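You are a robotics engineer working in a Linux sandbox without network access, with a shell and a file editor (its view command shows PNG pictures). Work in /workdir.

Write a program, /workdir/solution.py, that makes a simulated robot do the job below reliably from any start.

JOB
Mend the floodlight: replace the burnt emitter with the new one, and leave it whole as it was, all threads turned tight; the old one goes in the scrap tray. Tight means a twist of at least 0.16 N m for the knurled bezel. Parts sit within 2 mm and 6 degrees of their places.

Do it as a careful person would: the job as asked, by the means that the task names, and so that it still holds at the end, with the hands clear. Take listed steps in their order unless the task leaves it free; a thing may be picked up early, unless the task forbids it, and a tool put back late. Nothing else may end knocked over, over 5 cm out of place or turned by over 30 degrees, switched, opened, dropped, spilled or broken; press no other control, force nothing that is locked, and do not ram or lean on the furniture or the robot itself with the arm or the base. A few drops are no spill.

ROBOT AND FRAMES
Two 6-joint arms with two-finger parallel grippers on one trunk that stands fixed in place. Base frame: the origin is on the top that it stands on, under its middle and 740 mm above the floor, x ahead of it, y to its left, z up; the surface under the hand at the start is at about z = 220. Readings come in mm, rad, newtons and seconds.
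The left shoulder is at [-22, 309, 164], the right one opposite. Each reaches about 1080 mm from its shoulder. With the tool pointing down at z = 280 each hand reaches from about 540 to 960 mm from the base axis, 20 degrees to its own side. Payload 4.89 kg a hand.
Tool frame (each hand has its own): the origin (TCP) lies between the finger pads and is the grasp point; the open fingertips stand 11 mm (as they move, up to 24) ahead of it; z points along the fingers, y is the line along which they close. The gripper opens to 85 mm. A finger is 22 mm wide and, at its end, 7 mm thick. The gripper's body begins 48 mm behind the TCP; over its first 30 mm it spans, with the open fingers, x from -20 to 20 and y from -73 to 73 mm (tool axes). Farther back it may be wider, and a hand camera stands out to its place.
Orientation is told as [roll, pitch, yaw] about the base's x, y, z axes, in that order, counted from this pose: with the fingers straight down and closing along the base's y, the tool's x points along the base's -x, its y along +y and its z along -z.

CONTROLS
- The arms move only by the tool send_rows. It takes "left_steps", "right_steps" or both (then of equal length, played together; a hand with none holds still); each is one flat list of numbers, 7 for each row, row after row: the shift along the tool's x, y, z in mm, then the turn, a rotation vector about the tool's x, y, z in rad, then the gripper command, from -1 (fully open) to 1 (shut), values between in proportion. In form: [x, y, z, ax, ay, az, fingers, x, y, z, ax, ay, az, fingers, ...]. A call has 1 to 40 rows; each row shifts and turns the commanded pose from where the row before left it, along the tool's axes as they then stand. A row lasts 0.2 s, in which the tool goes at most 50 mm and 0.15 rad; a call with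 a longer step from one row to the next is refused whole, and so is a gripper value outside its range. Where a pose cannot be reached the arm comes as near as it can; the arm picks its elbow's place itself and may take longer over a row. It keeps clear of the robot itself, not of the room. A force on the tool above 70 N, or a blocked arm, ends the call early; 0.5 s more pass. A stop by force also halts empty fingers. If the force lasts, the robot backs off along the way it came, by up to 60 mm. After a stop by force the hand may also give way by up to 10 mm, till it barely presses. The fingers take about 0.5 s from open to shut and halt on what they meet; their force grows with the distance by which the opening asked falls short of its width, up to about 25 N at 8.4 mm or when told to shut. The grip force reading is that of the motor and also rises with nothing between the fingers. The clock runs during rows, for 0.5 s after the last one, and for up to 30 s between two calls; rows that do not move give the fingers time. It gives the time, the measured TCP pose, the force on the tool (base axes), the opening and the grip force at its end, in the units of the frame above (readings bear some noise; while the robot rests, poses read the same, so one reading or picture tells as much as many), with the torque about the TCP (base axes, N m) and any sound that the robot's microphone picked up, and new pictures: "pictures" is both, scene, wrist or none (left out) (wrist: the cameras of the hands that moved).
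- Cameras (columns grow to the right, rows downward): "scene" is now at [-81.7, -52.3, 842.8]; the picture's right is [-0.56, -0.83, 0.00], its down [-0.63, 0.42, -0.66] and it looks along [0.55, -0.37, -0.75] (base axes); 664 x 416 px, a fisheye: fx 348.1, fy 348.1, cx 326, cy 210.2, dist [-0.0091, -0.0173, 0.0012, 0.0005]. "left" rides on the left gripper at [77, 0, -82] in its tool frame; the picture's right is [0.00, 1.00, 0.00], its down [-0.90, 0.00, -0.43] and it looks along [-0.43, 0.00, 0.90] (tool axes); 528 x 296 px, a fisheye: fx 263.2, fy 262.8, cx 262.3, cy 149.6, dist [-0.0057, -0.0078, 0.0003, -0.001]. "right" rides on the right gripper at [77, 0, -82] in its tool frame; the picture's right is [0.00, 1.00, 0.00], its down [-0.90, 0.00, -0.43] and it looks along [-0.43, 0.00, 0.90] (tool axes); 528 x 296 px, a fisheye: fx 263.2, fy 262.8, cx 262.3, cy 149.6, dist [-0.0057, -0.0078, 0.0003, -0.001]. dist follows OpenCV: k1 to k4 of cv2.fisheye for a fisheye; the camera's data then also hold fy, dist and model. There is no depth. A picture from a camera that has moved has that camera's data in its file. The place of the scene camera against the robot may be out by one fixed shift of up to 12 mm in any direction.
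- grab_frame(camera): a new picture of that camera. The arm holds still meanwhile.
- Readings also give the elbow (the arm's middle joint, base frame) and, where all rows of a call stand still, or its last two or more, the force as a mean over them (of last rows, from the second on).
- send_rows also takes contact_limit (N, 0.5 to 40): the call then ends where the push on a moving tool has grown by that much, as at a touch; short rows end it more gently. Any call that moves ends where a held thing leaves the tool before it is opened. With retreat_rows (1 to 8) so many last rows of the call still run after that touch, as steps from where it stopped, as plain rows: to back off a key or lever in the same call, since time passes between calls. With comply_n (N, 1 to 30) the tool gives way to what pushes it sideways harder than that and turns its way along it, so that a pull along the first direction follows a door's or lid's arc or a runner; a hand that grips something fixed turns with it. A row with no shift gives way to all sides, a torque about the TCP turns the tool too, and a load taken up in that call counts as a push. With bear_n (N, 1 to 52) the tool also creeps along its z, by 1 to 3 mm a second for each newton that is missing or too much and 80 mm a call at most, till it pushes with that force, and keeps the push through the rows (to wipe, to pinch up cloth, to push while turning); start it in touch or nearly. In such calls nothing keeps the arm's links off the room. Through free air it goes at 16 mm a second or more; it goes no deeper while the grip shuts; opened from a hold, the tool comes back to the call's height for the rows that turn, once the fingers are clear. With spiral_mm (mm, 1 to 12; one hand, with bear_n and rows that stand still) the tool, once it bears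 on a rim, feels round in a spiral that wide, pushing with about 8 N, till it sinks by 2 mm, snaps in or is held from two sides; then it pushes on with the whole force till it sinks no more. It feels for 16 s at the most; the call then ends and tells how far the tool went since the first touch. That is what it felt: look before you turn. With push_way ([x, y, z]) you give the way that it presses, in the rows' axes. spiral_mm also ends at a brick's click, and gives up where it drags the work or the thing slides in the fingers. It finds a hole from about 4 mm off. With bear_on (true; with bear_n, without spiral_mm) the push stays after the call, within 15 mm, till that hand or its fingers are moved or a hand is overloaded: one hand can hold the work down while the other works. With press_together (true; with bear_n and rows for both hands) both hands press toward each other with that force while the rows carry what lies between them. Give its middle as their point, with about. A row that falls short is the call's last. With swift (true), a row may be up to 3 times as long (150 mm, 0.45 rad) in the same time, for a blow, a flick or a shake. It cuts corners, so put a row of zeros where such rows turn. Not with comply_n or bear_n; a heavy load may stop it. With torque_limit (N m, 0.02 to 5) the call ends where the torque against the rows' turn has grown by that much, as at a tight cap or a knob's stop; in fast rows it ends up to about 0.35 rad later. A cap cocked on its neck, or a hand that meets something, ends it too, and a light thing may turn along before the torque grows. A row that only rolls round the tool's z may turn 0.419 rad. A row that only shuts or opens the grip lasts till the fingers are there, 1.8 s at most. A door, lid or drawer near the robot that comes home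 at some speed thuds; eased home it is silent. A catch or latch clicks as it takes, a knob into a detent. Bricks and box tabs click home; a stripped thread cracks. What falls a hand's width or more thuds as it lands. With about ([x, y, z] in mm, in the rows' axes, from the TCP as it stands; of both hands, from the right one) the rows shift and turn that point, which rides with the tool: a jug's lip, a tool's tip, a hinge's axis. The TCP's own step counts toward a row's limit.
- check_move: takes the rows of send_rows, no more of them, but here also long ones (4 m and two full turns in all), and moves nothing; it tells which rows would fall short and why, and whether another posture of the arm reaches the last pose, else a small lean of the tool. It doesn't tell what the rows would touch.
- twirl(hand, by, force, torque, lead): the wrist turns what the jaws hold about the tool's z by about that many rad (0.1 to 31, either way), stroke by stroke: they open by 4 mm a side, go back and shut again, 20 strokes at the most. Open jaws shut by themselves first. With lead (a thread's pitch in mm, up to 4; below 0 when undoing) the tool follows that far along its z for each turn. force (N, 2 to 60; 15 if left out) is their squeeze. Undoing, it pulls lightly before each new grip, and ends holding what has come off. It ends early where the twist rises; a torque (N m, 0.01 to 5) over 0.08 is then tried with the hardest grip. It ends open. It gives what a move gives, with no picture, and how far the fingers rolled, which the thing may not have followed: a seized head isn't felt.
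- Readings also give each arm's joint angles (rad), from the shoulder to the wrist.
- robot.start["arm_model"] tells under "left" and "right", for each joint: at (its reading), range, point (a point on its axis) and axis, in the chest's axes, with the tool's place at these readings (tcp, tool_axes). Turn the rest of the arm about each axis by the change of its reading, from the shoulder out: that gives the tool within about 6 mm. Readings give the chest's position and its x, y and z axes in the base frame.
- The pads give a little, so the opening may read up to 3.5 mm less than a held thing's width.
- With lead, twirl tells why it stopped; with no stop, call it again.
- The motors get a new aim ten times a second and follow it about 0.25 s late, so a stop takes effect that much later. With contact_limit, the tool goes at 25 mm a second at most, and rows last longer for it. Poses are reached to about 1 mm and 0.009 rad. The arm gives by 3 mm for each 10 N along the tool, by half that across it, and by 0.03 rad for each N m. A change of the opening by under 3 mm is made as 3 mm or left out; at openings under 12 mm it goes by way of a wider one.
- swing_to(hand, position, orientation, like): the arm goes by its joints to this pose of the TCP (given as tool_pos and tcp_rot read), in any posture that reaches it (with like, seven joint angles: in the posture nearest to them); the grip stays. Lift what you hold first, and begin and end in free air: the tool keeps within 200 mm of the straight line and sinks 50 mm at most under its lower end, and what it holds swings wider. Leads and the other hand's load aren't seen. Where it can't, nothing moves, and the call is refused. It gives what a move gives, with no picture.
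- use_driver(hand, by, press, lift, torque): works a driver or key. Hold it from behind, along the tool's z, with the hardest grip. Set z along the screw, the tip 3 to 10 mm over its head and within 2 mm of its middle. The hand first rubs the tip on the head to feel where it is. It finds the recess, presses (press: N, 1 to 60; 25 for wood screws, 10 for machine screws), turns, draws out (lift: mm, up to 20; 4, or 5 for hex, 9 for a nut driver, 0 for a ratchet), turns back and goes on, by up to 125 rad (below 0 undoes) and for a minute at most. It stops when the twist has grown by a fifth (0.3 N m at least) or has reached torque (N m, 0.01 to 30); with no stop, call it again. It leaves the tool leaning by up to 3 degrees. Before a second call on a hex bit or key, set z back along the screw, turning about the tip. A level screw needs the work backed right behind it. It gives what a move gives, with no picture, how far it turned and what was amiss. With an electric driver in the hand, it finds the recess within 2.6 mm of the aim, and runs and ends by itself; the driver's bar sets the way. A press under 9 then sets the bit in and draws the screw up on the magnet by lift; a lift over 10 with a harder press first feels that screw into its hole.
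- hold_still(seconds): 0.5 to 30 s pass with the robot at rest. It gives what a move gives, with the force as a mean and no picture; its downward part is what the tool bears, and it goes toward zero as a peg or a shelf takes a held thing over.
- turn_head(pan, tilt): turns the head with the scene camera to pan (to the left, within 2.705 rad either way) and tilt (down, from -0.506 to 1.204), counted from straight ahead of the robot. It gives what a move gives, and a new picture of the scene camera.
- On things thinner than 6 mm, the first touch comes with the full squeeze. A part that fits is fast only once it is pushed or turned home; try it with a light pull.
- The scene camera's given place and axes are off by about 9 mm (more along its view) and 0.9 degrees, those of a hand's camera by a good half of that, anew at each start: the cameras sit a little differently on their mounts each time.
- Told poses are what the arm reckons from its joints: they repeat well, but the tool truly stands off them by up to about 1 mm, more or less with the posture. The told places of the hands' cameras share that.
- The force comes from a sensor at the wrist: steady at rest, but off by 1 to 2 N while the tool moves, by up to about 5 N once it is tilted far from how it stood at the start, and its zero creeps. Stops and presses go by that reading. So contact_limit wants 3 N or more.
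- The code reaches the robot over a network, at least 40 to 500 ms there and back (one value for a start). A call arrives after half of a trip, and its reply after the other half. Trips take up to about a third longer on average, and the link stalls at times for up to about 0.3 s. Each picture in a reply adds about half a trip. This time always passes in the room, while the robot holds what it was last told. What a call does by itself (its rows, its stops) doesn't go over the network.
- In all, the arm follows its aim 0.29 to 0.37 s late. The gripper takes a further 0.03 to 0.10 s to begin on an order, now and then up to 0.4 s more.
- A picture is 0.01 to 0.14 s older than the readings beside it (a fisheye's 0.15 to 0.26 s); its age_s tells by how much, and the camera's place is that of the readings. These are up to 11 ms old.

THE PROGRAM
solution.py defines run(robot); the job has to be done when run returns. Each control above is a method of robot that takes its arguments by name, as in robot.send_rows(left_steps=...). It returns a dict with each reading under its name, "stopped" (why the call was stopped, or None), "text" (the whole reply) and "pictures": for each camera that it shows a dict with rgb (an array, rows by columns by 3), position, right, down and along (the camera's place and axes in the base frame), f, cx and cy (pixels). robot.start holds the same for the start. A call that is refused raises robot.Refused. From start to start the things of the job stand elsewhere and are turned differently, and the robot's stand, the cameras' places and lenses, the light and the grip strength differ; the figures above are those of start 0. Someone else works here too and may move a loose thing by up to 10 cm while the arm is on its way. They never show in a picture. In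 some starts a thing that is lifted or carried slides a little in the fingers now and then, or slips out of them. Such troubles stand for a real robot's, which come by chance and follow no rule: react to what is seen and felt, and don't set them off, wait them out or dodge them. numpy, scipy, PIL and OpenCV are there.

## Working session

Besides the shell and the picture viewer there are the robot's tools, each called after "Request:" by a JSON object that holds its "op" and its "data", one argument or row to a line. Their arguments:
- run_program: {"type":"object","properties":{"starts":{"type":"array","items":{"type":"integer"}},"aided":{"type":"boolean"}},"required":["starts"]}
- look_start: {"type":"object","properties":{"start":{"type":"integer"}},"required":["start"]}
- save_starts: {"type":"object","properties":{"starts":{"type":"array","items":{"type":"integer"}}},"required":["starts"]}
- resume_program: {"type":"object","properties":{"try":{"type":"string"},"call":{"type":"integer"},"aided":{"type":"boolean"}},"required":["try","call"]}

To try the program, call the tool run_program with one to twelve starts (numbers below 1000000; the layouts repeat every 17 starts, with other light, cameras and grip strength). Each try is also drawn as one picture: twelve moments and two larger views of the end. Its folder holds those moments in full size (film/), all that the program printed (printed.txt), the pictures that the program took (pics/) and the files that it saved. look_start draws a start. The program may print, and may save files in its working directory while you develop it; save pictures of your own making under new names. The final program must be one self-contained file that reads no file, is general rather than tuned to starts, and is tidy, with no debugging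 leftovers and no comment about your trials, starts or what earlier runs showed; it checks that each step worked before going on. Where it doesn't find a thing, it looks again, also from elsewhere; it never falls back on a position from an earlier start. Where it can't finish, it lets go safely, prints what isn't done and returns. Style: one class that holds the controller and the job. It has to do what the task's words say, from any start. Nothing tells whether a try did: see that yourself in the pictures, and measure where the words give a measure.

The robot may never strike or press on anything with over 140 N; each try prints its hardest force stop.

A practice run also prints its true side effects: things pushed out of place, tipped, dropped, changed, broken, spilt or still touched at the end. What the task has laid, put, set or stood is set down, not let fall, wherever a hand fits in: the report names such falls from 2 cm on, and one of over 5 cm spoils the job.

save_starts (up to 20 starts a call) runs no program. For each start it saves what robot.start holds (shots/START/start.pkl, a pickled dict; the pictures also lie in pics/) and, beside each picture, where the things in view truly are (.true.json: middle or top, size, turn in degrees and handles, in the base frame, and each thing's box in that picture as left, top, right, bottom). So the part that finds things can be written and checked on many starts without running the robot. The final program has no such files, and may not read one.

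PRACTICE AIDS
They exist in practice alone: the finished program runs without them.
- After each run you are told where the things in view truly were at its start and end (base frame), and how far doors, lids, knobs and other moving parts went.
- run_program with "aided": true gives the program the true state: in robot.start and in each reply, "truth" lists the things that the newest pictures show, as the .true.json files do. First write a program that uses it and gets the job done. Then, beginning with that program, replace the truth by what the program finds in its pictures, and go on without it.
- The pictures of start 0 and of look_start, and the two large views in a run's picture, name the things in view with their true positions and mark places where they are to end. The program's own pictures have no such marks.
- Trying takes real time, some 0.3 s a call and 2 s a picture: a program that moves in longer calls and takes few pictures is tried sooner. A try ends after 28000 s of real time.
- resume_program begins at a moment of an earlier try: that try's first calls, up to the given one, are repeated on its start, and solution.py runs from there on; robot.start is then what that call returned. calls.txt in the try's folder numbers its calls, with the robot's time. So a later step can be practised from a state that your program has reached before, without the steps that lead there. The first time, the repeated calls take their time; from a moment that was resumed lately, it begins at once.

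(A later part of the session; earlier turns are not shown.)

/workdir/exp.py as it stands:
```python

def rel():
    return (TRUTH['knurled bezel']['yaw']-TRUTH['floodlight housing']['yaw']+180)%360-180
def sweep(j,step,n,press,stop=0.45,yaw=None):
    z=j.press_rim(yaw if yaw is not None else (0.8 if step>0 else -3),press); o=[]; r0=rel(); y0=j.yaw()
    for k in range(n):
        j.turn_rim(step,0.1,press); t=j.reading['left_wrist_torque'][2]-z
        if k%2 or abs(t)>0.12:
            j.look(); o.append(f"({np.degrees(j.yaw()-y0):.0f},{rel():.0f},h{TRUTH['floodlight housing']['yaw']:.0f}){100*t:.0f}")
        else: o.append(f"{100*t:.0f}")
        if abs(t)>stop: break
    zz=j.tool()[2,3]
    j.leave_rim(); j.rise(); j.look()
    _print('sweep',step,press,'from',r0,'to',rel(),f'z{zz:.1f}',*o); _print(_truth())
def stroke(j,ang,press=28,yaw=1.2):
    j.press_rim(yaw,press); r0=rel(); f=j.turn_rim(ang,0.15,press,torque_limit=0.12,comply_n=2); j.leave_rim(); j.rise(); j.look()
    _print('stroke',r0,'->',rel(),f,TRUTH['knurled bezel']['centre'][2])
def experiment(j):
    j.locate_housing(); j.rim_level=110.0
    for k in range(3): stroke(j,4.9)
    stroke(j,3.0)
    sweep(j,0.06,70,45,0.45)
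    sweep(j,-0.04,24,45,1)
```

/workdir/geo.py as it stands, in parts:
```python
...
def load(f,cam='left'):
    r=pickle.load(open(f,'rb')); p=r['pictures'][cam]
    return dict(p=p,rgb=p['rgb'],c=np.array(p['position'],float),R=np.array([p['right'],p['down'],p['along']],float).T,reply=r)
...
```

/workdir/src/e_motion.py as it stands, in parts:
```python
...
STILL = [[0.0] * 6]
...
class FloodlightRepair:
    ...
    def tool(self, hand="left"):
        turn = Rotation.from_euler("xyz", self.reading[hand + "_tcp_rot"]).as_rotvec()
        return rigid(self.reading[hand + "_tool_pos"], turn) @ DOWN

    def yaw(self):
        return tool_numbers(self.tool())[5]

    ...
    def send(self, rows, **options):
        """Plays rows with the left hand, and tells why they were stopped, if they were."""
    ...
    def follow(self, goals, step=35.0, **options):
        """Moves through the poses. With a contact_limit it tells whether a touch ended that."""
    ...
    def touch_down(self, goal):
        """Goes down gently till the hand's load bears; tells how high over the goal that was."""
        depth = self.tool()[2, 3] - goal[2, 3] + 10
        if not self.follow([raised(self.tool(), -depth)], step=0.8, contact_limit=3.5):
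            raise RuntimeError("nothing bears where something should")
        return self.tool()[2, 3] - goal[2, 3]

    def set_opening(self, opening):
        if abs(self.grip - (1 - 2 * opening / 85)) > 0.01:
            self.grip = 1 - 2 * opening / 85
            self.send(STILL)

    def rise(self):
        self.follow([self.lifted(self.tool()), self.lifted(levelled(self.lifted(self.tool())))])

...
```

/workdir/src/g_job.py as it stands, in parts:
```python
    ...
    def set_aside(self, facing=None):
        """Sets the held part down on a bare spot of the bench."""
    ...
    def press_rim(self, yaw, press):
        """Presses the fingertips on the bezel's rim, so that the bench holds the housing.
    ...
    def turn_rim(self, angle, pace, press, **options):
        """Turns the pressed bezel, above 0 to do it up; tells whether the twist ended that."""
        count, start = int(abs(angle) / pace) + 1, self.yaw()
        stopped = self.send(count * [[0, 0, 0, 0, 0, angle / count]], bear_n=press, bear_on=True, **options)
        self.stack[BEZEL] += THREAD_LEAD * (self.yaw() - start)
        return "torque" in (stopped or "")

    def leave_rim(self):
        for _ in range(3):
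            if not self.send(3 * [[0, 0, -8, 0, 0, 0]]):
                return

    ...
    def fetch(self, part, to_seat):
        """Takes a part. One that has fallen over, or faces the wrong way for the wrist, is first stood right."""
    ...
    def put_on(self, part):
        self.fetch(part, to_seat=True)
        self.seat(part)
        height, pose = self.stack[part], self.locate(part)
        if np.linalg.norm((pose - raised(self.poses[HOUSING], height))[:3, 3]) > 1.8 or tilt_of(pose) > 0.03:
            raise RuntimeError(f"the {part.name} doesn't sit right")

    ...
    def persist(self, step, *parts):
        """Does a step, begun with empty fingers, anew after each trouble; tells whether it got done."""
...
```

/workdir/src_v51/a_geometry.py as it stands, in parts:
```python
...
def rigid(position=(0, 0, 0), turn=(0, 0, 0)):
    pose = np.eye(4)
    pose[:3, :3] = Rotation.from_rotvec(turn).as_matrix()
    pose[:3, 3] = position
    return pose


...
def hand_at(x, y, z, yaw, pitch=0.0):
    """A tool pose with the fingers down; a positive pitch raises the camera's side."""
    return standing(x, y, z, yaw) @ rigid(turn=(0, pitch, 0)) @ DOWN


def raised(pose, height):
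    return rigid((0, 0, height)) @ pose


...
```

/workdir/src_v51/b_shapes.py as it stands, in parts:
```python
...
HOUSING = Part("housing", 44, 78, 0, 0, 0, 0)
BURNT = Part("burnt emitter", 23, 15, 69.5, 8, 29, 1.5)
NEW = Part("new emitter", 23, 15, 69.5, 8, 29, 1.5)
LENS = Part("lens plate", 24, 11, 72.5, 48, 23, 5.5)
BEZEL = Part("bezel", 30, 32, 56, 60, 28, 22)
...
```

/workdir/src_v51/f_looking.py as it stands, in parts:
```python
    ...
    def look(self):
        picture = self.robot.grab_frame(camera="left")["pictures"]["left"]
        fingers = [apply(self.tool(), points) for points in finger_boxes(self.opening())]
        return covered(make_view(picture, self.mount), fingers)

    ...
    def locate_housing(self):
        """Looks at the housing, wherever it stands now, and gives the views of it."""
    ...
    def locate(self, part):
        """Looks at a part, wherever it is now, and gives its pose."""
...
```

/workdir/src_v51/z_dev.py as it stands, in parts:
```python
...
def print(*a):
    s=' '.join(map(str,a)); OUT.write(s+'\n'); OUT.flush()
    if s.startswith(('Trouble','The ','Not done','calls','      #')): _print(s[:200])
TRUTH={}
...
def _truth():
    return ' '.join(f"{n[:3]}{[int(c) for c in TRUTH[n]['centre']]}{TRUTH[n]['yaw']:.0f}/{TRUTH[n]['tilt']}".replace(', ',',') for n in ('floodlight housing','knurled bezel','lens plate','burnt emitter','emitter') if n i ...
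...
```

Request:
{"op": "resume_program", "data": {
  "try": "054_start26",
  "call": 118,
  "aided": true
}}

```text
start 26: the program ran to its end; ended at 410 s after 142 calls; force stops 0; side effects: none; picture: runs/060_start26/film.png
truly, at the start (base frame, mm): floodlight housing middle [183.0, -237.0, 39.0], turned -126.0 degrees; emitter middle [179.0, 52.0, 8.0], turned 89.0 degrees; lens plate middle [183.0, -237.0, 78.0], turned -126.0 degrees; knurled bezel middle [183.0, -237.0, 72.0], turned -126.0 degrees; burnt emitter middle [183.0, -237.0, 77.0], turned -126.0 degrees; flood scrap top [251.0, -425.0, 4.0], turned -101.0 degrees; leaflet middle [482.0, -228.0, 133.0], turned -90.0 degrees; ribbed block middle [248.0, -30.0, 8.0], turned -90.0 degrees; ribbed block middle [145.0, 1.0, 8.0], turned -96.0 degrees; leaflet middle [487.0, 290.0, 133.0], turned -90.0 degrees
truly, at the end (base frame, mm): floodlight housing middle [184.0, -239.0, 39.0], turned -126.0 degrees; emitter middle [179.0, 52.0, 8.0], turned 89.0 degrees; lens plate middle [184.0, -239.0, 78.0], turned -126.0 degrees; knurled bezel middle [184.0, -239.0, 72.0], turned -67.0 degrees; burnt emitter middle [184.0, -239.0, 77.0], turned -126.0 degrees; flood scrap top [251.0, -425.0, 4.0], turned -101.0 degrees; scrap tray middle [251.0, -425.0, 14.0], turned -101.0 degrees; white keypad middle [28.0, -105.0, 8.0], turned -89.0 degrees; ribbed block middle [248.0, -30.0, 8.0], turned -90.0 degrees; ribbed block middle [145.0, 1.0, 8.0], turned -96.0 degrees; leaflet middle [482.0, -228.0, 133.0], turned -90.0 degrees
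stroke 9.0 -> 88.0 False 75.0
stroke 88.0 -> 167.0 False 74.0
stroke 167.0 -> -114.0 False 73.0
stroke -114.0 -> 75.0 False 72.0
sweep 0.06 45 from 75.0 to 7.0 z108.8 4 (-7,69,h-126)5 2 (-13,62,h-126)2 4 (-20,56,h-126)4 1 (-27,48,h-126)5 4 (-34,42,h-126)3 4 (-41,35,h-126)3 8 (-48,28,h-126)12 (-51,25,h-126)15 (-54,23,h-127)21 (-58,19,h-127)23 (-61,16,h-127)26 (-65,12,h-127)32 (-68,9,h-127)31 (-71,7,h-127)50
flo[184,-238,39]-128/0 knu[184,-238,72]-121/0 len[183,-238,78]-128/0 bur[183,-238,77]-128/0 emi[179,52,8]89/0
sweep -0.04 45 from 7.0 to 59.0 z108.9 (2,8,h-127)-32 (4,11,h-127)-32 (6,13,h-127)-33 (9,15,h-127)-27 (11,18,h-127)-27 (13,20,h-127)-24 (16,22,h-127)-22 (18,25,h-127)-21 (20,27,h-127)-14 (23,29,h-127)-16 -12 (27,34,h-127)-8 -9 (32,38,h-126)-9 -6 (37,42,h-126)-7 -10 (41,47,h-126)-7 -10 (45,51,h-126)-7 -7 (50,56,h-126)-4 -7 (55,60,h-126)-7
flo[184,-239,39]-126/0 knu[184,-239,72]-67/0 len[184,-239,78]-126/0 bur[184,-239,77]-126/0 emi[179,52,8]89/0
```

```bash
cd /workdir && python3 - <<'E'
import pickle
L=pickle.load(open('runs/054_start26/log.pkl','rb'))
for i,e in enumerate(L): 
    if i>24: print(i+1,e['call'],e['tag'],e['held'],end=' | ')
open('exp.py','w').write('''
def rel():
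    return (TRUTH['knurled bezel']['yaw']-TRUTH['floodlight housing']['yaw']+180)%360-180
def sweep(j,step,n,press,stop=0.45,yaw=None):
    z=j.press_rim(yaw if yaw is not None else (1.1 if step>0 else -3),press); o=[]; r0=rel(); y0=j.yaw()
    for k in range(n):
        j.turn_rim(step,0.15,press); t=j.reading['left_wrist_torque'][2]-z
        o.append(f"{100*t:.0f}")
        if abs(t)>stop: break
    j.leave_rim(); j.rise(); j.look()
    _print('sweep',step,press,'from',r0,'to',rel(),':',*o); _print(_truth())
    return (r0-rel())%360
def stroke(j,ang,press=28,yaw=1.2):
    j.press_rim(yaw,press); r0=rel(); f=j.turn_rim(ang,0.25,press,comply_n=2); j.leave_rim(); j.rise(); j.look()
    return (r0-rel())%360
def probe(j):
    j.rim_level=110.0; tot=0
    for k in range(3): tot+=stroke(j,4.9)
    tot+=stroke(j,np.radians(1030-tot)); _print('before',tot)
    tot+=sweep(j,0.07,60,45,0.45); _print('total',tot)
def experiment(j):
    j.put_on(BEZEL); probe(j)
''')
E
python3 mkx.py 054_start26 26
```

```text
26 142 locate/locate_housing/views_of None | 27 145 locate/locate_housing/views_of None | 28 149 _run_code/take_off/take None | 29 154 take_off/take/free_lens lens plate | 30 156 take_off/take/free_lens lens plate | 31 163 take_off/take/free_lens lens plate | 32 165 take_off/take/free_lens lens plate | 33 172 take_off/take/free_lens lens plate | 34 174 take_off/take/free_lens lens plate | 35 181 take_off/take/free_lens lens plate | 36 183 take_off/take/free_lens lens plate | 37 187 take_off/set_aside/look_past_load lens plate | 38 197 scrap/locate_tray/survey None | 39 200 scrap/locate_tray/survey None | 40 203 scrap/locate_tray/survey None | 41 206 locate/locate_housing/views_of None | 42 209 locate/locate_housing/views_of None | 43 213 scrap/fetch/take None | 44 222 _run_code/scrap/look_past_load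 burnt emitter | 45 233 is_scrapped/locate/views_of None | 46 236 is_scrapped/locate/views_of None | 47 239 fetch/locate/views_of None | 48 242 fetch/locate/views_of None | 49 246 put_on/fetch/take None | 50 255 put_on/seat/look_past_load new emitter | 51 260 put_on/seat/look_past_load new emitter | 52 271 locate/locate_housing/views_of None | 53 274 locate/locate_housing/views_of None | 54 277 fetch/locate/views_of None | 55 280 fetch/locate/views_of None | 56 284 put_on/fetch/take None | 57 293 put_on/seat/look_past_load lens plate | 58 298 put_on/seat/look_past_load lens plate | 59 309 locate/locate_housing/views_of None | 60 312 locate/locate_housing/views_of None | 61 315 fetch/locate/views_of None | 62 318 fetch/locate/views_of None | 63 322 put_on/fetch/take None | 64 331 put_on/seat/look_past_load bezel | 65 336 put_on/seat/look_past_load bezel | 66 347 locate/locate_housing/views_of None | 67 350 locate/locate_housing/views_of None | 68 353 screw_down/locate_housing/views_of None | 69 356 screw_down/locate_housing/views_of None | 70 360 tighten/screw_down/press_rim None | 71 369 tighten/screw_down/press_rim None | 72 378 tighten/screw_down/press_rim None | 73 387 tighten/screw_down/press_rim None | 74 395 _run_code/tighten/press_rim None | call 142 locate/locate_housing/views_of ['housing', 'new emitter', 'bezel'] {'burnt emitter': 69.5, 'lens plate': 72.5} None 84.8
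```

Request:
{"op": "resume_program", "data": {
  "try": "054_start26",
  "call": 142,
  "aided": true
}}

```text
start 26: the program crashed; ended at 266 s after 26 calls; force stops 0; side effects: none; picture: runs/061_start26/film.png
truly, at the start (base frame, mm): floodlight housing middle [183.0, -237.0, 39.0], turned -126.0 degrees; emitter middle [179.0, 52.0, 8.0], turned 89.0 degrees; lens plate middle [183.0, -237.0, 78.0], turned -126.0 degrees; knurled bezel middle [183.0, -237.0, 72.0], turned -126.0 degrees; burnt emitter middle [183.0, -237.0, 77.0], turned -126.0 degrees; flood scrap top [251.0, -425.0, 4.0], turned -101.0 degrees; leaflet middle [482.0, -228.0, 133.0], turned -90.0 degrees; ribbed block middle [248.0, -30.0, 8.0], turned -90.0 degrees; ribbed block middle [145.0, 1.0, 8.0], turned -96.0 degrees; leaflet middle [487.0, 290.0, 133.0], turned -90.0 degrees
truly, at the end (base frame, mm): floodlight housing middle [182.0, -236.0, 39.0], turned -126.0 degrees; emitter middle [179.0, 52.0, 8.0], turned 89.0 degrees; lens plate middle [182.0, -236.0, 78.0], turned -126.0 degrees; knurled bezel middle [270.0, -153.0, 16.0], turned -108.0 degrees; burnt emitter middle [182.0, -236.0, 77.0], turned -126.0 degrees; flood scrap top [251.0, -425.0, 4.0], turned -101.0 degrees; ribbed block middle [248.0, -30.0, 8.0], turned -90.0 degrees; ribbed block middle [145.0, 1.0, 8.0], turned -96.0 degrees; white keypad middle [28.0, -105.0, 8.0], turned -89.0 degrees; leaflet middle [482.0, -228.0, 133.0], turned -90.0 degrees; scrap tray middle [251.0, -425.0, 14.0], turned -101.0 degrees; blue balun carton middle [208.0, 290.0, 8.0], turned -86.0 degrees
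Traceback (most recent call last):
  File "solution.py", line 1456, in run
    try: experiment(j)
         ~~~~~~~~~~^^^
  File "solution.py", line 1479, in experiment
    j.put_on(BEZEL); probe(j)
    ~~~~~~~~^^^^^^^
  File "solution.py", line 1341, in put_on
    self.fetch(part, to_seat=True)
    ~~~~~~~~~~^^^^^^^^^^^^^^^^^^^^
  File "solution.py", line 1305, in fetch
    self.take(part, self.locate(part), to_seat)
    ~~~~~~~~~^^^^^^^^^^^^^^^^^^^^^^^^^^^^^^^^^^
  File "solution.py", line 1418, in w
    try: r=g(self,*a,**k)
           ~^^^^^^^^^^^^^
  File "solution.py", line 1064, in take
    raise RuntimeError(f"the {part.name} has been moved")
RuntimeError: the bezel has been moved
```

```bash
cd /workdir && sed -i 's/j.put_on(BEZEL); probe(j)/j.persist(j.put_on,BEZEL); probe(j)/' exp.py && python3 mkx.py 054_start26 26
```

```text
call 142 locate/locate_housing/views_of ['housing', 'new emitter', 'bezel'] {'burnt emitter': 69.5, 'lens plate': 72.5} None 84.8
```

Request:
{"op": "resume_program", "data": {
  "try": "054_start26",
  "call": 142,
  "aided": true
}}

```text
start 26: the program ran to its end; ended at 506 s after 145 calls; force stops 0; side effects: none; picture: runs/062_start26/film.png
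truly, at the start (base frame, mm): floodlight housing middle [183.0, -237.0, 39.0], turned -126.0 degrees; emitter middle [179.0, 52.0, 8.0], turned 89.0 degrees; lens plate middle [183.0, -237.0, 78.0], turned -126.0 degrees; knurled bezel middle [183.0, -237.0, 72.0], turned -126.0 degrees; burnt emitter middle [183.0, -237.0, 77.0], turned -126.0 degrees; flood scrap top [251.0, -425.0, 4.0], turned -101.0 degrees; leaflet middle [482.0, -228.0, 133.0], turned -90.0 degrees; ribbed block middle [248.0, -30.0, 8.0], turned -90.0 degrees; ribbed block middle [145.0, 1.0, 8.0], turned -96.0 degrees; leaflet middle [487.0, 290.0, 133.0], turned -90.0 degrees
truly, at the end (base frame, mm): floodlight housing middle [182.0, -236.0, 39.0], turned -127.0 degrees; emitter middle [179.0, 52.0, 8.0], turned 89.0 degrees; lens plate middle [182.0, -236.0, 78.0], turned -127.0 degrees; knurled bezel middle [182.0, -236.0, 72.0], turned -130.0 degrees; burnt emitter middle [182.0, -236.0, 77.0], turned -127.0 degrees; flood scrap top [251.0, -425.0, 4.0], turned -101.0 degrees; white keypad middle [28.0, -105.0, 8.0], turned -89.0 degrees; scrap tray middle [251.0, -425.0, 14.0], turned -101.0 degrees; ribbed block middle [248.0, -30.0, 8.0], turned -90.0 degrees; ribbed block middle [145.0, 1.0, 8.0], turned -96.0 degrees; leaflet middle [482.0, -228.0, 133.0], turned -90.0 degrees
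Trouble: the bezel has been moved.
before 1030.0
sweep 0.07 45 from 48.0 to -3.0 : 3 4 4 4 4 4 12 12 15 25 28 30 30 54
flo[182,-236,39]-127/0 knu[182,-236,72]-130/0 len[182,-236,78]-127/0 bur[182,-236,77]-127/0 emi[179,52,8]89/0
total 1081.0
```

```bash
cd /workdir && sed -i 's/j.persist(j.put_on,BEZEL); probe(j)/j.persist(j.put_on,LENS); j.persist(j.put_on,BEZEL); probe(j)/' exp.py && python3 mkx.py 054_start26 38
```

```text
call 197 scrap/locate_tray/survey ['housing', 'new emitter', 'bezel', 'lens plate'] {'burnt emitter': 69.5} None 85.2
```

Request:
{"op": "resume_program", "data": {
  "try": "054_start26",
  "call": 197,
  "aided": true
}}

```text
start 26: the program crashed; ended at 1422 s after 584 calls; force stops 0; side effects: flood bezel is still touched; picture: runs/063_start26/film.png
truly, at the start (base frame, mm): floodlight housing middle [183.0, -237.0, 39.0], turned -126.0 degrees; emitter middle [179.0, 52.0, 8.0], turned 89.0 degrees; lens plate middle [183.0, -237.0, 78.0], turned -126.0 degrees; knurled bezel middle [183.0, -237.0, 72.0], turned -126.0 degrees; burnt emitter middle [183.0, -237.0, 77.0], turned -126.0 degrees; flood scrap top [251.0, -425.0, 4.0], turned -101.0 degrees; leaflet middle [482.0, -228.0, 133.0], turned -90.0 degrees; ribbed block middle [248.0, -30.0, 8.0], turned -90.0 degrees; ribbed block middle [145.0, 1.0, 8.0], turned -96.0 degrees; leaflet middle [487.0, 290.0, 133.0], turned -90.0 degrees
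truly, at the end (base frame, mm): floodlight housing middle [184.0, -235.0, 39.0], turned -127.0 degrees; emitter middle [179.0, 52.0, 8.0], turned 89.0 degrees; lens plate middle [210.0, -337.0, 24.0], turned 79.0 degrees; knurled bezel middle [183.0, -233.0, 127.0], turned 140.0 degrees; burnt emitter middle [257.0, -155.0, 8.0], turned -111.0 degrees; flood scrap top [251.0, -425.0, 4.0], turned -101.0 degrees; white keypad middle [28.0, -105.0, 8.0], turned -89.0 degrees; scrap tray middle [251.0, -425.0, 14.0], turned -101.0 degrees; ribbed block middle [248.0, -30.0, 8.0], turned -90.0 degrees; ribbed block middle [145.0, 1.0, 8.0], turned -96.0 degrees; leaflet middle [482.0, -228.0, 133.0], turned -90.0 degrees
truly, parts that move: brown mailer right inner wall turns from 90 (shut) to 0 (open) degrees: 0 at the start, 0 to 0 on the way, 0 at the end; brown mailer right lid wing turns from 90 (shut) to 0 (open) degrees: 0 at the start, 0 to 0 on the way, 0 at the end; brown mailer right wall top turns from 90 (shut) to 0 (open) degrees: 0 at the start, 0 to 0 on the way, 0 at the end; brown mailer right back ear turns from 90 (shut) to 0 (open) degrees: 0 at the start, 0 to 0 on the way, 0 at the end
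Trouble: the lens plate has been moved.
Trouble: the lens plate doesn't go on.
      #125 552s stopped in row 9 (left hand): the held thing left the tool; the commanded pose is now the measured one None ['heard: thud'] [ 301. -310.  119.]
Trouble: the lens plate slipped out of the fingers.
Trouble: the lens plate doesn't go on.
Trouble: the lens plate doesn't go on.
      #389 1052s stopped in row 4 (left hand): the held thing left the tool; the commanded pose is now the measured one None [] [ 186. -237.  118.]
Trouble: the lens plate slipped out of the fingers.
Trouble: nothing bears where something should.
Trouble: nothing bears where something should.
Trouble: nothing bears where something should.
Trouble: nothing bears where something should.
Trouble: nothing bears where something should.
Trouble: nothing bears where something should.
Traceback (most recent call last):
  File "solution.py", line 1456, in run
    try: experiment(j)
         ~~~~~~~~~~^^^
  File "solution.py", line 1479, in experiment
    j.persist(j.put_on,LENS); j.persist(j.put_on,BEZEL); probe(j)
                                                         ~~~~~^^^
  File "solution.py", line 1475, in probe
    for k in range(3): tot+=stroke(j,4.9)
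                            ~~~~~~^^^^^^^
  File "solution.py", line 1471, in stroke
    j.press_rim(yaw,press); r0=rel(); f=j.turn_rim(ang,0.25,press,comply_n=2); j.leave_rim(); j.rise(); j.look()
    ~~~~~~~~~~~^^^^^^^^^^^
  File "solution.py", line 1418, in w
    try: r=g(self,*a,**k)
           ~^^^^^^^^^^^^^
  File "solution.py", line 1230, in press_rim
    rim = self.stack[BEZEL] + 31.5 + fingertip(RIM_OPENING)
          ~~~~~~~~~~^^^^^^^
KeyError: Part(name='bezel', radius=30, height=32, seat=56, width=60, depth=28, waist=22)
```

```bash
cd /workdir && awk '/^#1[4-9][0-9]|^#2[0-2][0-9]|stub_is/' runs/054_start26/full.txt | cut -c1-250 | head -40; echo; head -70 runs/063_start26/full.txt | cut -c1-250
```

```text
#145 p27 254s housing_in([2], 18) -> True <[ 182.2 -234.9    0. ] y-126.2 t0.0>
#145 p27 254s locate(lens plate) -> <[ 182.3 -234.8   72.3] y-126.1 t0.2> flo[182,-236,39]-126/0 knu[186,-120,16]-119/0 len[182,-236,78]-126/0 bur[182,-236,77]-126/0 emi[179,52,8]89/0
#153 p28 266s close_on(lens plate, <[ 182.3 -234.8   72.3] y-126.1 t0.2>, 48) -> None [ 181.8 -235.3   95.6] F[-1.0, 0.4, 0.3] T0.02 w48.0
#155 p29 269s ease_up() -> None [ 181.8 -235.2  101.3] F[-1.0, 0.3, -0.6] T0.01 w48.0
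stub_is_gone False flo[182,-236,39]-126/0 knu[186,-120,16]-119/0 len[182,-235,83]-126/0 bur[182,-235,82]-126/0 emi[179,52,8]89/0
#157 p30 272s touch_down(<[ 181.8 -235.3   95.6] y-31.9 t179.9>) -> -0.10 [ 182.3 -235.5   95.5] F[-1.1, 0.0, 0.6] T0.03 w48.0
#162 p30 280s close_on(lens plate, <[ 182.3 -234.8   72.3] y-126.1 t0.2>, 48) -> None [ 181.1 -235.9   95.5] F[-1.7, -0.2, 0.0] T0.02 w47.5
#164 p31 283s ease_up() -> None [ 181.1 -235.7  101. ] F[-1.0, 0.4, -0.7] T0.02 w47.5
stub_is_gone False flo[182,-236,39]-126/0 knu[186,-120,16]-119/0 len[182,-236,83]-127/0 bur[182,-236,82]-127/0 emi[179,52,8]89/0
#166 p32 286s touch_down(<[ 181.1 -235.9   95.5] y-32.1 t179.4>) -> 0.10 [ 181.1 -235.5   95.6] F[-1.0, 0.5, 0.1] T0.01 w47.5
#171 p32 295s close_on(lens plate, <[ 182.3 -234.8   72.3] y-126.1 t0.2>, 48) -> None [ 183.3 -233.3   95.5] F[-1.1, -0.3, 0.1] T0.01 w47.5
#173 p33 297s ease_up() -> None [ 183.1 -233.2  101.8] F[-0.4, 0.1, -1.4] T-0.01 w47.5
stub_is_gone False flo[183,-234,39]-127/0 knu[186,-120,16]-119/0 len[184,-234,83]-128/1 bur[184,-234,82]-128/1 emi[179,52,8]89/0
#175 p34 300s touch_down(<[ 183.3 -233.3   95.5] y74.0 t179.7>) -> 0.30 [ 183.3 -233.2   95.8] F[-0.8, 0.2, 0.1] T0.02 w47.5
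#180 p34 309s close_on(lens plate, <[ 182.3 -234.8   72.3] y-126.1 t0.2>, 48) -> None [ 181.4 -235.1   95.4] F[-0.5, 0.6, -0.1] T0.02 w47.5
#182 p35 311s ease_up() -> None [ 181.1 -235.8  101.3] F[-0.3, 0.0, -0.4] T0.0 w47.5
stub_is_gone True flo[183,-236,39]-127/0 knu[186,-120,16]-119/0 len[182,-237,83]-128/0 bur[182,-236,77]-128/0 emi[179,52,8]89/0
#183 p36 311s take(lens plate, <[ 182.3 -234.8   72.3] y-126.1 t0.2>) -> None 
#187 p37 316s look_past_load() -> view <[ -1.3  -1.3 -23.2] y83.6 t0.6>
#190 p37 327s touch_down(<[ 274.8 -157.1   23.3] y138.3 t179.4>) -> 0.43 [ 274.  -157.6   23.7] F[-1.3, 0.3, 0.7] T0.03 w47.5
#193 p37 332s stand(<[ 276.  -156.     0.1] y-106.1 t0.2>, 8) -> True 
#193 p37 332s set_aside() -> None 
#203 p40 341s survey(False) -> [3] 
#203 p40 341s locate_tray() -> None 
#209 p42 350s housing_in([2], 18) -> True <[ 183. -235.    0.] y-127.2 t0.0>
#209 p42 350s locate(burnt emitter) -> <[ 182.7 -235.    69. ] y-128.5 t0.3> flo[183,-236,39]-127/0 knu[186,-120,16]-119/0 len[275,-158,6]-106/0 bur[182,-236,77]-128/0 emi[179,52,8]89/0
#217 p43 362s close_on(burnt emitter, <[ 182.7 -235.    69. ] y-128.5 t0.3>, 8) -> None [ 182.7 -234.8   98.1] F[-0.6, -0.9, 0.4] T0.04 w8.0
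#218 p43 364s ease_up() -> None [ 182.7 -234.7  103.3] F[-0.9, -0.3, -1.1] T0.02 w8.0
#218 p43 364s take(burnt emitter, <[ 182.7 -235.    69. ] y-128.5 t0.3>, False) -> None 
#222 p44 370s look_past_load() -> view <[  0.5  -1.  -29. ] y-14.0 t0.6>
#225 p44 381s touch_down(<[ 253.9 -424.7   33.1] y21.9 t179.3>) -> 0.24 [ 253.7 -424.6   33.3] F[-1.2, 0.6, 0.9] T0.01 w8.0
#228 p44 385s stand(<[ 252.5 -424.5    4. ] y-128.4 t0.1>, 10) -> True 

#7 p2 342s locate(lens plate) -> <[ 274.  -156.3    9.6] y-105.8 t23.5> flo[183,-236,39]-127/0 knu[186,-120,16]-119/0 len[276,-157,14]-105/23 bur[257,-155,8]-111/0 emi[179,52,8]89/0
#26 take(lens plate, <[ 274.  -156.3    9.6] y-105.8 t23.5>, True) !! the lens plate has been moved | 
Trouble: the lens plate has been moved.
#43 p8 378s survey(False) -> [3] 
#49 p10 410s locate(lens plate) -> <[ 320.2 -235.7    0.5] y-116.7 t0.2> flo[183,-236,39]-127/0 knu[186,-120,16]-119/0 len[320,-237,6]-117/0 bur[257,-155,8]-111/0 emi[179,52,8]89/0
#57 p11 425s close_on(lens plate, <[ 320.2 -235.7    0.5] y-116.7 t0.2>, 48) -> None [ 320.2 -236.1   23.1] F[-1.1, -0.1, 0.1] T0.0 w48.0
#58 p11 427s ease_up() -> None [ 320.3 -236.1   28.5] F[-0.9, 0.2, -0.4] T0.0 w48.0
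#58 p11 427s take(lens plate, <[ 320.2 -235.7    0.5] y-116.7 t0.2>, True) -> None 
#62 p12 432s look_past_load() -> view <[ -0.4   1.  -22.6] y-105.4 t0.3>
#62 p12 432s housing_in([1], 12) -> True <[ 182.7 -235.3    0. ] y-127.0 t0.0>
#65 p12 441s touch_down(<[ 185.7 -229.1  107.2] y154.7 t179.7>) -> -6.05 [ 185.5 -229.5  101.1] F[0.0, -0.3, 0.9] T0.01 w48.0
#66 p12 443s gauge(<[ 182.7 -236.5  107.1] y154.7 t179.7>) -> None <[ -0.4   1.  -16.6] y-105.4 t0.3>
#67 p13 443s look_past_load() -> view <[ -6.1   0.5 -16.7] y-105.4 t3.2>
#67 p13 443s housing_in([2], 0) -> True <[ 182.8 -235.4    0. ] y-127.1 t0.0>
#71 p13 451s touch_down(<[ 187.3 -238.    89.5] y9.5 t176.8>) -> 12.00 [ 187.  -237.5  101.5] F[-0.8, -0.3, -0.3] T0.03 w48.0
#75 p13 461s touch_down(<[ 190.3 -230.5  101.6] y9.5 t176.8>) -> -0.42 [ 190.9 -230.9  101.2] F[-0.9, -0.1, 0.2] T0.04 w48.0
#76 p13 463s gauge(<[ 187.3 -238.   101.5] y9.5 t176.8>) -> None <[ -6.1   0.5 -16.3] y-105.4 t3.2>
#77 p14 463s look_past_load() -> view <[ -6.1   0.5 -16.4] y-105.2 t4.4>
#77 p14 463s housing_in([2], 0) -> True <[ 182.8 -235.3    0. ] y-126.5 t0.0>
#81 p14 470s touch_down(<[ 187.  -238.    89.3] y19.8 t175.6>) -> 12.51 [ 186.  -237.6  101.8] F[-0.8, -0.4, 0.8] T0.04 w48.0
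#85 p14 480s touch_down(<[ 189.9 -230.5  101.5] y19.8 t175.6>) -> -0.31 [ 188.9 -229.6  101.2] F[0.1, -0.3, 0.7] T0.04 w48.0
#86 p14 482s gauge(<[ 187.  -238.   101.3] y19.8 t175.6>) -> None <[ -6.1   0.5 -16.1] y-105.2 t4.4>
#87 p15 482s look_past_load() -> view <[ -6.4   0.2 -16.2] y-105.6 t4.6>
#87 p15 482s housing_in([2], 0) -> True <[ 182.7 -235.3    0. ] y-126.3 t0.0>
#91 p15 489s touch_down(<[ 186.6 -237.5   89.1] y22.5 t175.4>) -> 12.72 [ 185.6 -237.4  101.8] F[-0.4, -0.1, 0.1] T0.04 w48.0
#95 p15 498s touch_down(<[ 190.2 -230.3  101.4] y22.5 t175.4>) -> 0.03 [ 189.4 -229.6  101.4] F[-0.1, -0.2, 1.1] T0.01 w48.0
#96 p15 501s gauge(<[ 187.4 -237.8  101.1] y22.5 t175.4>) -> None <[ -6.4   0.2 -16.2] y-105.6 t4.6>
#97 p16 501s look_past_load() -> view <[ -5.3   1.  -16.4] y-104.8 t2.0>
#97 p16 501s housing_in([2], 0) -> True <[ 182.7 -235.3    0. ] y-126.5 t0.0>
#101 p16 508s touch_down(<[ 187.5 -238.4   89.1] y5.0 t178.0>) -> 11.77 [ 187.2 -238.2  100.9] F[-0.7, -0.3, 0.9] T0.04 w48.0
#105 p16 518s touch_down(<[ 189.7 -230.7  101.2] y5.0 t178.0>) -> 0.13 [ 190.1 -230.7  101.3] F[-0.8, -0.5, 0.7] T0.02 w48.0
#106 p16 520s gauge(<[ 186.8 -238.1  101.1] y5.0 t178.0>) -> None <[ -5.3   1.  -16.6] y-104.8 t2.0>
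#107 p17 520s look_past_load() -> view <[ -5.    1.8 -16.7] y-104.9 t3.8>
#107 p17 520s housing_in([2], 0) -> True <[ 182.8 -235.3    0. ] y-126.9 t0.0>
#111 p17 527s touch_down(<[ 186.2 -237.4   89.5] y-59.3 t176.2>) -> 12.06 [ 185.2 -237.   101.6] F[-0.7, -0.4, 0.8] T0.03 w48.0
#115 p17 536s touch_down(<[ 188.9 -230.8  101.4] y-59.3 t176.2>) -> -0.18 [ 188.  -230.3  101.2] F[-0.6, -0.6, 0.3] T0.03 w48.0
#116 p17 538s gauge(<[ 185.9 -238.2  101.6] y-59.3 t176.2>) -> None <[ -5.    1.8 -16.6] y-104.9 t3.8>
#117 p18 538s look_past_load() -> view <[ -5.4   2.  -16.7] y-105.7 t3.5>
#117 p18 538s housing_in([2], 0) -> True <[ 182.7 -235.3    0. ] y-127.0 t0.0>
#121 p18 546s touch_down(<[ 185.8 -239.3   89.5] y-44.0 t176.5>) -> 11.92 [ 185.7 -239.4  101.4] F[-0.7, 0.0, 0.8] T0.03 w48.0
#122 seat(lens plate) !! the lens plate doesn't go on | 
Trouble: the lens plate doesn't go on.
      #125 552s stopped in row 9 (left hand): the held thing left the tool; the commanded pose is now the measured one None ['heard: thud'] [ 301. -310.  119.]
#125 set_aside() !! the lens plate slipped out of the fingers | 
Trouble: the lens plate slipped out of the fingers.
#133 p20 562s locate(lens plate) -> <[ 295.5 -305.    -0. ] y-172.4 t0.5> flo[182,-236,39]-127/0 knu[186,-120,16]-119/0 len[295,-306,6]-172/0 bur[257,-155,8]-111/0 emi[179,52,8]89/0
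#141 p21 578s close_on(lens plate, <[ 295.5 -305.    -0. ] y-172.4 t0.5>, 48) -> None [ 295.4 -304.9   23.3] F[-1.1, -0.4, 0.1] T0.03 w47.2
#142 p21 580s ease_up() -> None [ 295.3 -305.    28.4] F[-0.8, 0.2, -0.6] T0.01 w47.2
#142 p21 580s take(lens plate, <[ 295.5 -305.    -0. ] y-172.4 t0.5>, True) -> None 
#146 p22 585s look_past_load() -> view <[  0.3   0.1 -23.2] y-81.4 t0.6>
#146 p22 585s housing_in([1], 12) -> True <[ 182.8 -235.4    0. ] y-127.0 t0.0>
#149 p22 595s touch_down(<[ 188.4 -229.8  107.7] y-58.7 t179.4>) -> -6.58 [ 187.8 -229.3  101.1] F[-0.5, -0.1, 0.8] T-0.01 w47.2
#150 p22 597s gauge(<[ 182.7 -235.4  107.7] y-58.7 t179.4>) -> None <[  0.3   0.1 -16.6] y-81.4 t0.6>
#151 p23 597s look_past_load() -> view <[ -5.8   0.5 -16.8] y-81.0 t3.3>
#151 p23 597s housing_in([2], 0) -> True <[ 182.8 -235.3    0. ] y-126.2 t0.0>
#155 p23 605s touch_down(<[ 185.8 -239.1   89.6] y-44.5 t176.7>) -> 11.69 [ 185.3 -238.9  101.3] F[-0.4, 0.0, 0.7] T0.04 w47.2
#159 p23 615s touch_down(<[ 191.5 -233.5  101.6] y-44.5 t176.7>) -> -0.11 [ 192.3 -234.6  101.5] F[-0.3, -0.4, 0.8] T0.06 w47.2
#160 p23 617s gauge(<[ 185.8 -239.1  101.6] y-44.5 t176.7>) -> None <[ -5.8   0.5 -16.7] y-81.0 t3.3>
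#161 p24 617s look_past_load() -> view <[ -5.8   0.  -16.8] y-81.6 t3.2>
#161 p24 617s housing_in([2], 0) -> True <[ 182.7 -235.4    0. ] y-126.2 t0.0>
#165 p24 624s touch_down(<[ 186.  -238.9   89.6] y-21.9 t176.8>) -> 11.87 [ 185.8 -238.1  101.5] F[-0.7, -0.2, 1.0] T0.06 w47.2
#169 p24 634s touch_down(<[ 191.6 -233.2  101.7] y-21.9 t176.8>) -> -0.22 [ 192.7 -233.   101.5] F[-0.8, -0.4, 0.5] T0.05 w47.2
#170 p24 636s gauge(<[ 186.  -238.9  101.6] y-21.9 t176.8>) -> None <[ -5.8   0.  -16.6] y-81.6 t3.2>
#171 p25 636s look_past_load() -> view <[ -5.6   0.1 -16.8] y-81.3 t3.3>
#171 p25 636s housing_in([2], 0) -> True <[ 182.7 -235.3    0. ] y-126.0 t0.0>
#175 p25 643s touch_down(<[ 185.3 -238.    89.5] y-34.4 t176.7>) -> 11.97 [ 184.9 -238.   101.5] F[-0.1, -0.2, 0.8] T0.04 w47.2
#179 p25 653s touch_down(<[ 191.5 -232.9  101.6] y-34.4 t176.7>) -> -0.22 [ 191.6 -233.5  101.4] F[-1.1, -0.2, 0.4] T0.02 w47.2
#180 p25 655s gauge(<[ 185.9 -238.6  101.6] y-34.4 t176.7>) -> None <[ -5.6   0.1 -16.6] y-81.3 t3.3>
#181 p26 655s look_past_load() -> view <[ -5.9  -0.3 -16.7] y-81.7 t3.5>
#181 p26 655s housing_in([2], 0) -> True <[ 182.7 -235.3    0. ] y-126.3 t0.0>
```

```bash
cd /workdir && python3 - <<'E'
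s=open('exp.py').read()
s=s[:s.index('def experiment')]+'''
def push(j,dx,n):
    j.rise(); j.set_opening(0); h=j.poses[HOUSING]; g=hand_at(*h[:2,3],83+24,-1.0)@rigid((dx,0,0))
    j.follow([raised(g,30),raised(g,8)]); j.touch_down(g); z0=j.tool()[2,3]
    j.send(10*STILL,bear_n=n); _print('push',z0,j.tool()[2,3],j.reading['left_force'],j.reading.get('sound'),[l for l in j.reading['text'].split('\\n') if 'heard' in l])
    j.leave_rim(); j.rise()
def experiment(j):
    j.locate_housing(); j.rim_level=110.0
    stroke(j,-2.7,45,-3); sweep(j,0.07,22,45)
    stroke(j,-1.5,45,-3); push(j,0,35); sweep(j,0.07,22,45)
'''
open('exp.py','w').write(s)
E
python3 mkx.py 054_start27 69
```

```text
call 375 _run_code/tighten/press_rim ['housing', 'new emitter', 'bezel', 'lens plate', 'burnt emitter'] {'new emitter': 69.5, 'lens plate': 72.5, 'bezel': np.float64(55.9499158332176)} None 42.4
```

Request:
{"op": "resume_program", "data": {
  "try": "054_start27",
  "call": 383,
  "aided": true
}}

```text
start 27: the program ran to its end; ended at 807 s after 99 calls; force stops 0; side effects: none; picture: runs/064_start27/film.png
truly, at the start (base frame, mm): floodlight housing middle [224.0, -222.0, 39.0], turned -148.0 degrees; emitter middle [195.0, -117.0, 8.0], turned 40.0 degrees; lens plate middle [224.0, -222.0, 78.0], turned -148.0 degrees; knurled bezel middle [224.0, -222.0, 72.0], turned -148.0 degrees; burnt emitter middle [224.0, -222.0, 77.0], turned -148.0 degrees; flood scrap top [231.0, -397.0, 4.0], turned -83.0 degrees; leaflet middle [463.0, -211.0, 133.0], turned -89.0 degrees; ribbed block middle [248.0, -30.0, 8.0], turned -90.0 degrees; leaflet middle [487.0, 290.0, 133.0], turned -90.0 degrees
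truly, at the end (base frame, mm): floodlight housing middle [221.0, -223.0, 39.0], turned -150.0 degrees; emitter middle [221.0, -223.0, 77.0], turned -150.0 degrees; lens plate middle [221.0, -223.0, 78.0], turned -150.0 degrees; knurled bezel middle [221.0, -223.0, 71.0], turned -149.0 degrees; burnt emitter middle [232.0, -397.0, 12.0], turned -140.0 degrees; flood scrap top [231.0, -397.0, 4.0], turned -83.0 degrees; scrap tray middle [231.0, -397.0, 14.0], turned -83.0 degrees; ribbed block middle [248.0, -30.0, 8.0], turned -90.0 degrees; leaflet middle [463.0, -211.0, 133.0], turned -89.0 degrees; ribbed block middle [138.0, -30.0, 8.0], turned -90.0 degrees; white keypad middle [28.0, -105.0, 8.0], turned -89.0 degrees
sweep 0.07 45 from 92.0 to 4.0 : 3 3 3 2 2 2 4 2 4 3 3 2 2 2 2 4 1 3 3 1 2 5
flo[221,-222,39]-150/0 knu[221,-222,71]-146/0 len[221,-222,78]-150/0 bur[232,-397,12]-140/0 emi[221,-222,77]-150/0
push 108.7 108.4 [-2.4, 8.1, 35.6] None []
sweep 0.07 45 from 90.0 to 1.0 : 3 2 4 3 5 6 3 4 4 4 4 4 3 4 3 2 3 5 3 4 4 5
flo[221,-223,39]-150/0 knu[221,-223,71]-149/0 len[221,-223,78]-150/0 bur[232,-397,12]-140/0 emi[221,-223,77]-150/0
```

```bash
cd /workdir && python3 - <<'E'
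s=open('exp.py').read()
s=s[:s.index('def experiment')]+'''
def close(j,name):
    j.persist(j.put_on,LENS); j.persist(j.put_on,BEZEL); _print(name,_truth()); probe(j)
def opn(j):
    j.stack[BEZEL]=56.0; j.persist(j.take_off,BEZEL); j.persist(j.take_off,LENS)
def experiment(j):
    j.persist(j.take_off,LENS); j.locate(BURNT); _print(_truth())
    if BURNT in j.stack: close(j,'lens only'); opn(j)
    j.fetch(BURNT,False); j.set_aside(); j.poses[NEW]=j.poses.pop(BURNT)
    j.persist(j.put_on,NEW); close(j,'burnt again')
'''
open('exp.py','w').write(s)
E
python3 mkx.py 054_start26 26
```

```text
call 142 locate/locate_housing/views_of ['housing', 'new emitter', 'bezel'] {'burnt emitter': 69.5, 'lens plate': 72.5} None 84.8
```

Request:
{"op": "resume_program", "data": {
  "try": "054_start26",
  "call": 142,
  "aided": true
}}

```text
start 26: the program ran to its end; ended at 1254 s after 582 calls; force stops 0; side effects: none; picture: runs/065_start26/film.png
truly, at the start (base frame, mm): floodlight housing middle [183.0, -237.0, 39.0], turned -126.0 degrees; emitter middle [179.0, 52.0, 8.0], turned 89.0 degrees; lens plate middle [183.0, -237.0, 78.0], turned -126.0 degrees; knurled bezel middle [183.0, -237.0, 72.0], turned -126.0 degrees; burnt emitter middle [183.0, -237.0, 77.0], turned -126.0 degrees; flood scrap top [251.0, -425.0, 4.0], turned -101.0 degrees; leaflet middle [482.0, -228.0, 133.0], turned -90.0 degrees; ribbed block middle [248.0, -30.0, 8.0], turned -90.0 degrees; ribbed block middle [145.0, 1.0, 8.0], turned -96.0 degrees; leaflet middle [487.0, 290.0, 133.0], turned -90.0 degrees
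truly, at the end (base frame, mm): floodlight housing middle [184.0, -237.0, 39.0], turned -130.0 degrees; emitter middle [179.0, 52.0, 8.0], turned 89.0 degrees; lens plate middle [184.0, -236.0, 78.0], turned -131.0 degrees; knurled bezel middle [184.0, -237.0, 72.0], turned -119.0 degrees; burnt emitter middle [184.0, -236.0, 77.0], turned -131.0 degrees; flood scrap top [251.0, -425.0, 4.0], turned -101.0 degrees; white keypad middle [28.0, -105.0, 8.0], turned -89.0 degrees; scrap tray middle [251.0, -425.0, 14.0], turned -101.0 degrees; ribbed block middle [248.0, -30.0, 8.0], turned -90.0 degrees; ribbed block middle [145.0, 1.0, 8.0], turned -96.0 degrees; leaflet middle [482.0, -228.0, 133.0], turned -90.0 degrees
truly, parts that move: brown mailer right inner wall turns from 90 (shut) to 0 (open) degrees: 0 at the start, 0 to 0 on the way, 0 at the end; brown mailer right wall top turns from 90 (shut) to 0 (open) degrees: 0 at the start, 0 to 0 on the way, 0 at the end; brown mailer right lid wing turns from 90 (shut) to 0 (open) degrees: 0 at the start, 0 to 0 on the way, 0 at the end; brown mailer right back ear turns from 90 (shut) to 0 (open) degrees: 0 at the start, 0 to 0 on the way, 0 at the end
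flo[183,-236,39]-128/0 knu[186,-120,16]-119/0 len[275,-157,6]-105/0 bur[183,-236,76]-128/0 emi[179,52,8]89/0
Trouble: the lens plate has been moved.
lens only flo[183,-235,39]-127/0 knu[183,-235,76]-139/0 len[183,-236,78]-127/0 bur[183,-236,77]-127/0 emi[179,52,8]89/0
before 1027.0
sweep 0.07 45 from 41.0 to -12.0 : 0 3 2 -1 3 5 6 12 13 19 26 29 24 55
flo[183,-237,39]-128/0 knu[183,-237,72]-140/0 len[183,-237,78]-128/0 bur[183,-237,77]-128/0 emi[179,52,8]89/0
total 1080.0
burnt again flo[184,-236,39]-129/0 knu[184,-236,76]-117/0 len[184,-236,78]-130/0 bur[184,-236,77]-130/0 emi[179,52,8]89/0
before 1030.0
sweep 0.07 45 from 62.0 to 11.0 : 1 1 4 6 0 -3 9 14 17 22 19 26 37 54
flo[184,-237,39]-130/0 knu[184,-237,72]-119/0 len[184,-236,78]-131/0 bur[184,-236,77]-131/0 emi[179,52,8]89/0
total 1081.0
```

```bash
cd /workdir && python3 - <<'E'
s=open('exp.py').read()
s=s[:s.index('def experiment')]+'''
def experiment(j):
    j.persist(j.locate,NEW)
    j.persist(j.take_off,LENS); j.fetch(BURNT,False); j.set_aside()
    j.persist(j.put_on,NEW); close(j,'new, burnt on bench')
    stroke(j,-2.7,45,-3); sweep(j,0.07,45,45)
    stroke(j,-2.7,45,-3); j.persist(j.scrap); j.locate_housing(); sweep(j,0.07,45,45)
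'''
open('exp.py','w').write(s)
E
python3 mkx.py 054_start26 26
```

```text
call 142 locate/locate_housing/views_of ['housing', 'new emitter', 'bezel'] {'burnt emitter': 69.5, 'lens plate': 72.5} None 84.8
```

Request:
{"op": "resume_program", "data": {
  "try": "054_start26",
  "call": 142,
  "aided": true
}}

```text
start 26: the program ran to its end; ended at 956 s after 470 calls; force stops 0; side effects: none; picture: runs/066_start26/film.png
truly, at the start (base frame, mm): floodlight housing middle [183.0, -237.0, 39.0], turned -126.0 degrees; emitter middle [179.0, 52.0, 8.0], turned 89.0 degrees; lens plate middle [183.0, -237.0, 78.0], turned -126.0 degrees; knurled bezel middle [183.0, -237.0, 72.0], turned -126.0 degrees; burnt emitter middle [183.0, -237.0, 77.0], turned -126.0 degrees; flood scrap top [251.0, -425.0, 4.0], turned -101.0 degrees; leaflet middle [482.0, -228.0, 133.0], turned -90.0 degrees; ribbed block middle [248.0, -30.0, 8.0], turned -90.0 degrees; ribbed block middle [145.0, 1.0, 8.0], turned -96.0 degrees; leaflet middle [487.0, 290.0, 133.0], turned -90.0 degrees
truly, at the end (base frame, mm): floodlight housing middle [179.0, -237.0, 39.0], turned -131.0 degrees; emitter middle [179.0, -237.0, 76.0], turned -132.0 degrees; lens plate middle [180.0, -237.0, 77.0], turned -133.0 degrees; knurled bezel middle [179.0, -237.0, 71.0], turned 150.0 degrees; burnt emitter middle [252.0, -426.0, 12.0], turned -137.0 degrees; flood scrap top [251.0, -425.0, 4.0], turned -101.0 degrees; white keypad middle [28.0, -105.0, 8.0], turned -89.0 degrees; scrap tray middle [251.0, -425.0, 14.0], turned -101.0 degrees; ribbed block middle [248.0, -30.0, 8.0], turned -90.0 degrees; ribbed block middle [145.0, 1.0, 8.0], turned -96.0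 degrees; leaflet middle [482.0, -228.0, 133.0], turned -90.0 degrees
truly, parts that move: brown mailer right inner wall turns from 90 (shut) to 0 (open) degrees: 0 at the start, 0 to 0 on the way, 0 at the end; brown mailer right wall top turns from 90 (shut) to 0 (open) degrees: 0 at the start, 0 to 0 on the way, 0 at the end
new, burnt on bench flo[180,-234,39]-126/0 knu[180,-234,76]-105/0 len[181,-234,78]-127/0 bur[78,-174,8]-137/0 emi[181,-234,77]-126/0
before 1030.0
sweep 0.07 45 from 71.0 to -78.0 : 4 -8 2 7 5 5 6 3 0 2 2 -3 -8 4 3 2 3 4 3 5 2 4 -2 -5 -2 1 -2 5 1 2 -1 3 5 8 8 17 32 56
flo[180,-236,39]-128/0 knu[180,-236,71]154/0 len[181,-236,77]-129/0 bur[78,-174,8]-137/0 emi[180,-235,76]-128/0
total 1179.0
sweep 0.07 45 from 74.0 to -80.0 : 1 3 4 0 -1 3 0 1 1 0 0 0 1 2 2 2 2 4 -8 -2 1 3 1 4 1 2 2 4 2 3 3 2 4 3 4 6 18 33 62
flo[180,-236,39]-129/0 knu[180,-236,71]151/0 len[180,-236,77]-132/0 bur[78,-174,8]-137/0 emi[180,-235,76]-131/0
sweep 0.07 45 from 74.0 to -79.0 : 1 4 1 1 2 2 2 5 1 4 4 1 0 -1 5 0 5 1 5 3 4 5 4 2 2 1 5 4 4 -3 -2 5 3 5 5 11 20 41 63
flo[179,-237,39]-131/0 knu[179,-237,71]150/0 len[180,-237,77]-133/0 bur[252,-426,12]-137/0 emi[179,-237,76]-132/0
```

```bash
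cd /workdir && ls start0 start0/pics shots/0 shots/0/* | head -40; cat shots/0/pics/*right*.true.json 2>/dev/null | head -c 3000
```

```text
shots/0/start.pkl

shots/0:
pics
start.pkl

shots/0/pics:
000_left.json
000_left.png
000_left.true.json
000_right.json
000_right.png
000_right.true.json
000_scene.json
000_scene.png
000_scene.true.json

start0:
pics

start0/pics:
000_left.json
000_left.png
000_right.json
000_right.png
000_scene.json
000_scene.png
{"time_s": 0.0, "things": [{"name": "floodlight housing", "centre": [126.0, -208.0, 39.0], "size": [66.0, 58.0, 78.0], "yaw": -70.0, "tilt": 0, "foot_top_z": [0.0, 78.0]}, {"name": "emitter", "centre": [129.0, 37.0, 13.0], "size": [46.0, 46.0, 15.0], "yaw": 113.0, "tilt": 14, "foot_top_z": [-1.0, 26.0]}, {"name": "lens plate", "centre": [126.0, -208.0, 78.0], "size": [48.0, 48.0, 11.0], "yaw": -70.0, "tilt": 0, "foot_top_z": [72.0, 83.0]}, {"name": "knurled bezel", "centre": [126.0, -208.0, 72.0], "size": [60.0, 60.0, 32.0], "yaw": -70.0, "tilt": 0, "foot_top_z": [56.0, 88.0]}, {"name": "flood scrap", "top": [283.0, -393.0, 4.0], "size": [124.0, 94.0], "yaw": -82.0}, {"name": "top tool cabinet drawer", "centre": [251.0, -900.0, 132.0], "handles": [[88.0, -900.0, 172.0]], "moves": "slides", "axis": [-1.0, 0.0, 0.0], "now": 0.0, "shut_open": [0.0, 375.0]}, {"name": "leaflet", "centre": [479.0, -165.0, 133.0], "size": [420.0, 193.0, 265.0], "yaw": -90.0, "tilt": 0, "foot_top_z": [0.0, 265.0], "box": [462, 147, 554, 332]}, {"name": "second tool cabinet drawer", "centre": [251.0, -900.0, 39.0], "handles": [[88.0, -900.0, 79.0]], "moves": "slides", "axis": [-1.0, 0.0, 0.0], "now": 0.0, "shut_open": [0.0, 375.0]}, {"name": "third tool cabinet drawer", "centre": [251.0, -900.0, -55.0], "handles": [[88.0, -900.0, -15.0]], "moves":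 "slides", "axis": [-1.0, 0.0, 0.0], "now": 0.0, "shut_open": [0.0, 375.0]}, {"name": "ribbed block", "centre": [248.0, -30.0, 8.0], "size": [60.0, 60.0, 16.0], "yaw": -90.0, "tilt": 0, "foot_top_z": [0.0, 16.0]}, {"name": "leaflet", "centre": [487.0, 290.0, 133.0], "size": [420.0, 193.0, 265.0], "yaw": -90.0, "tilt": 0, "foot_top_z": [0.0, 265.0]}, {"name": "ribbed block", "centre": [164.0, -4.0, 8.0], "size": [60.0, 60.0, 16.0], "yaw": -90.0, "tilt": 0, "foot_top_z": [0.0, 16.0]}, {"name": "fourth tool cabinet drawer", "centre": [251.0, -900.0, -148.0], "handles": [[88.0, -900.0, -108.0]], "moves": "slides", "axis": [-1.0, 0.0, 0.0], "now": 0.0, "shut_open": [0.0, 375.0]}]}
```

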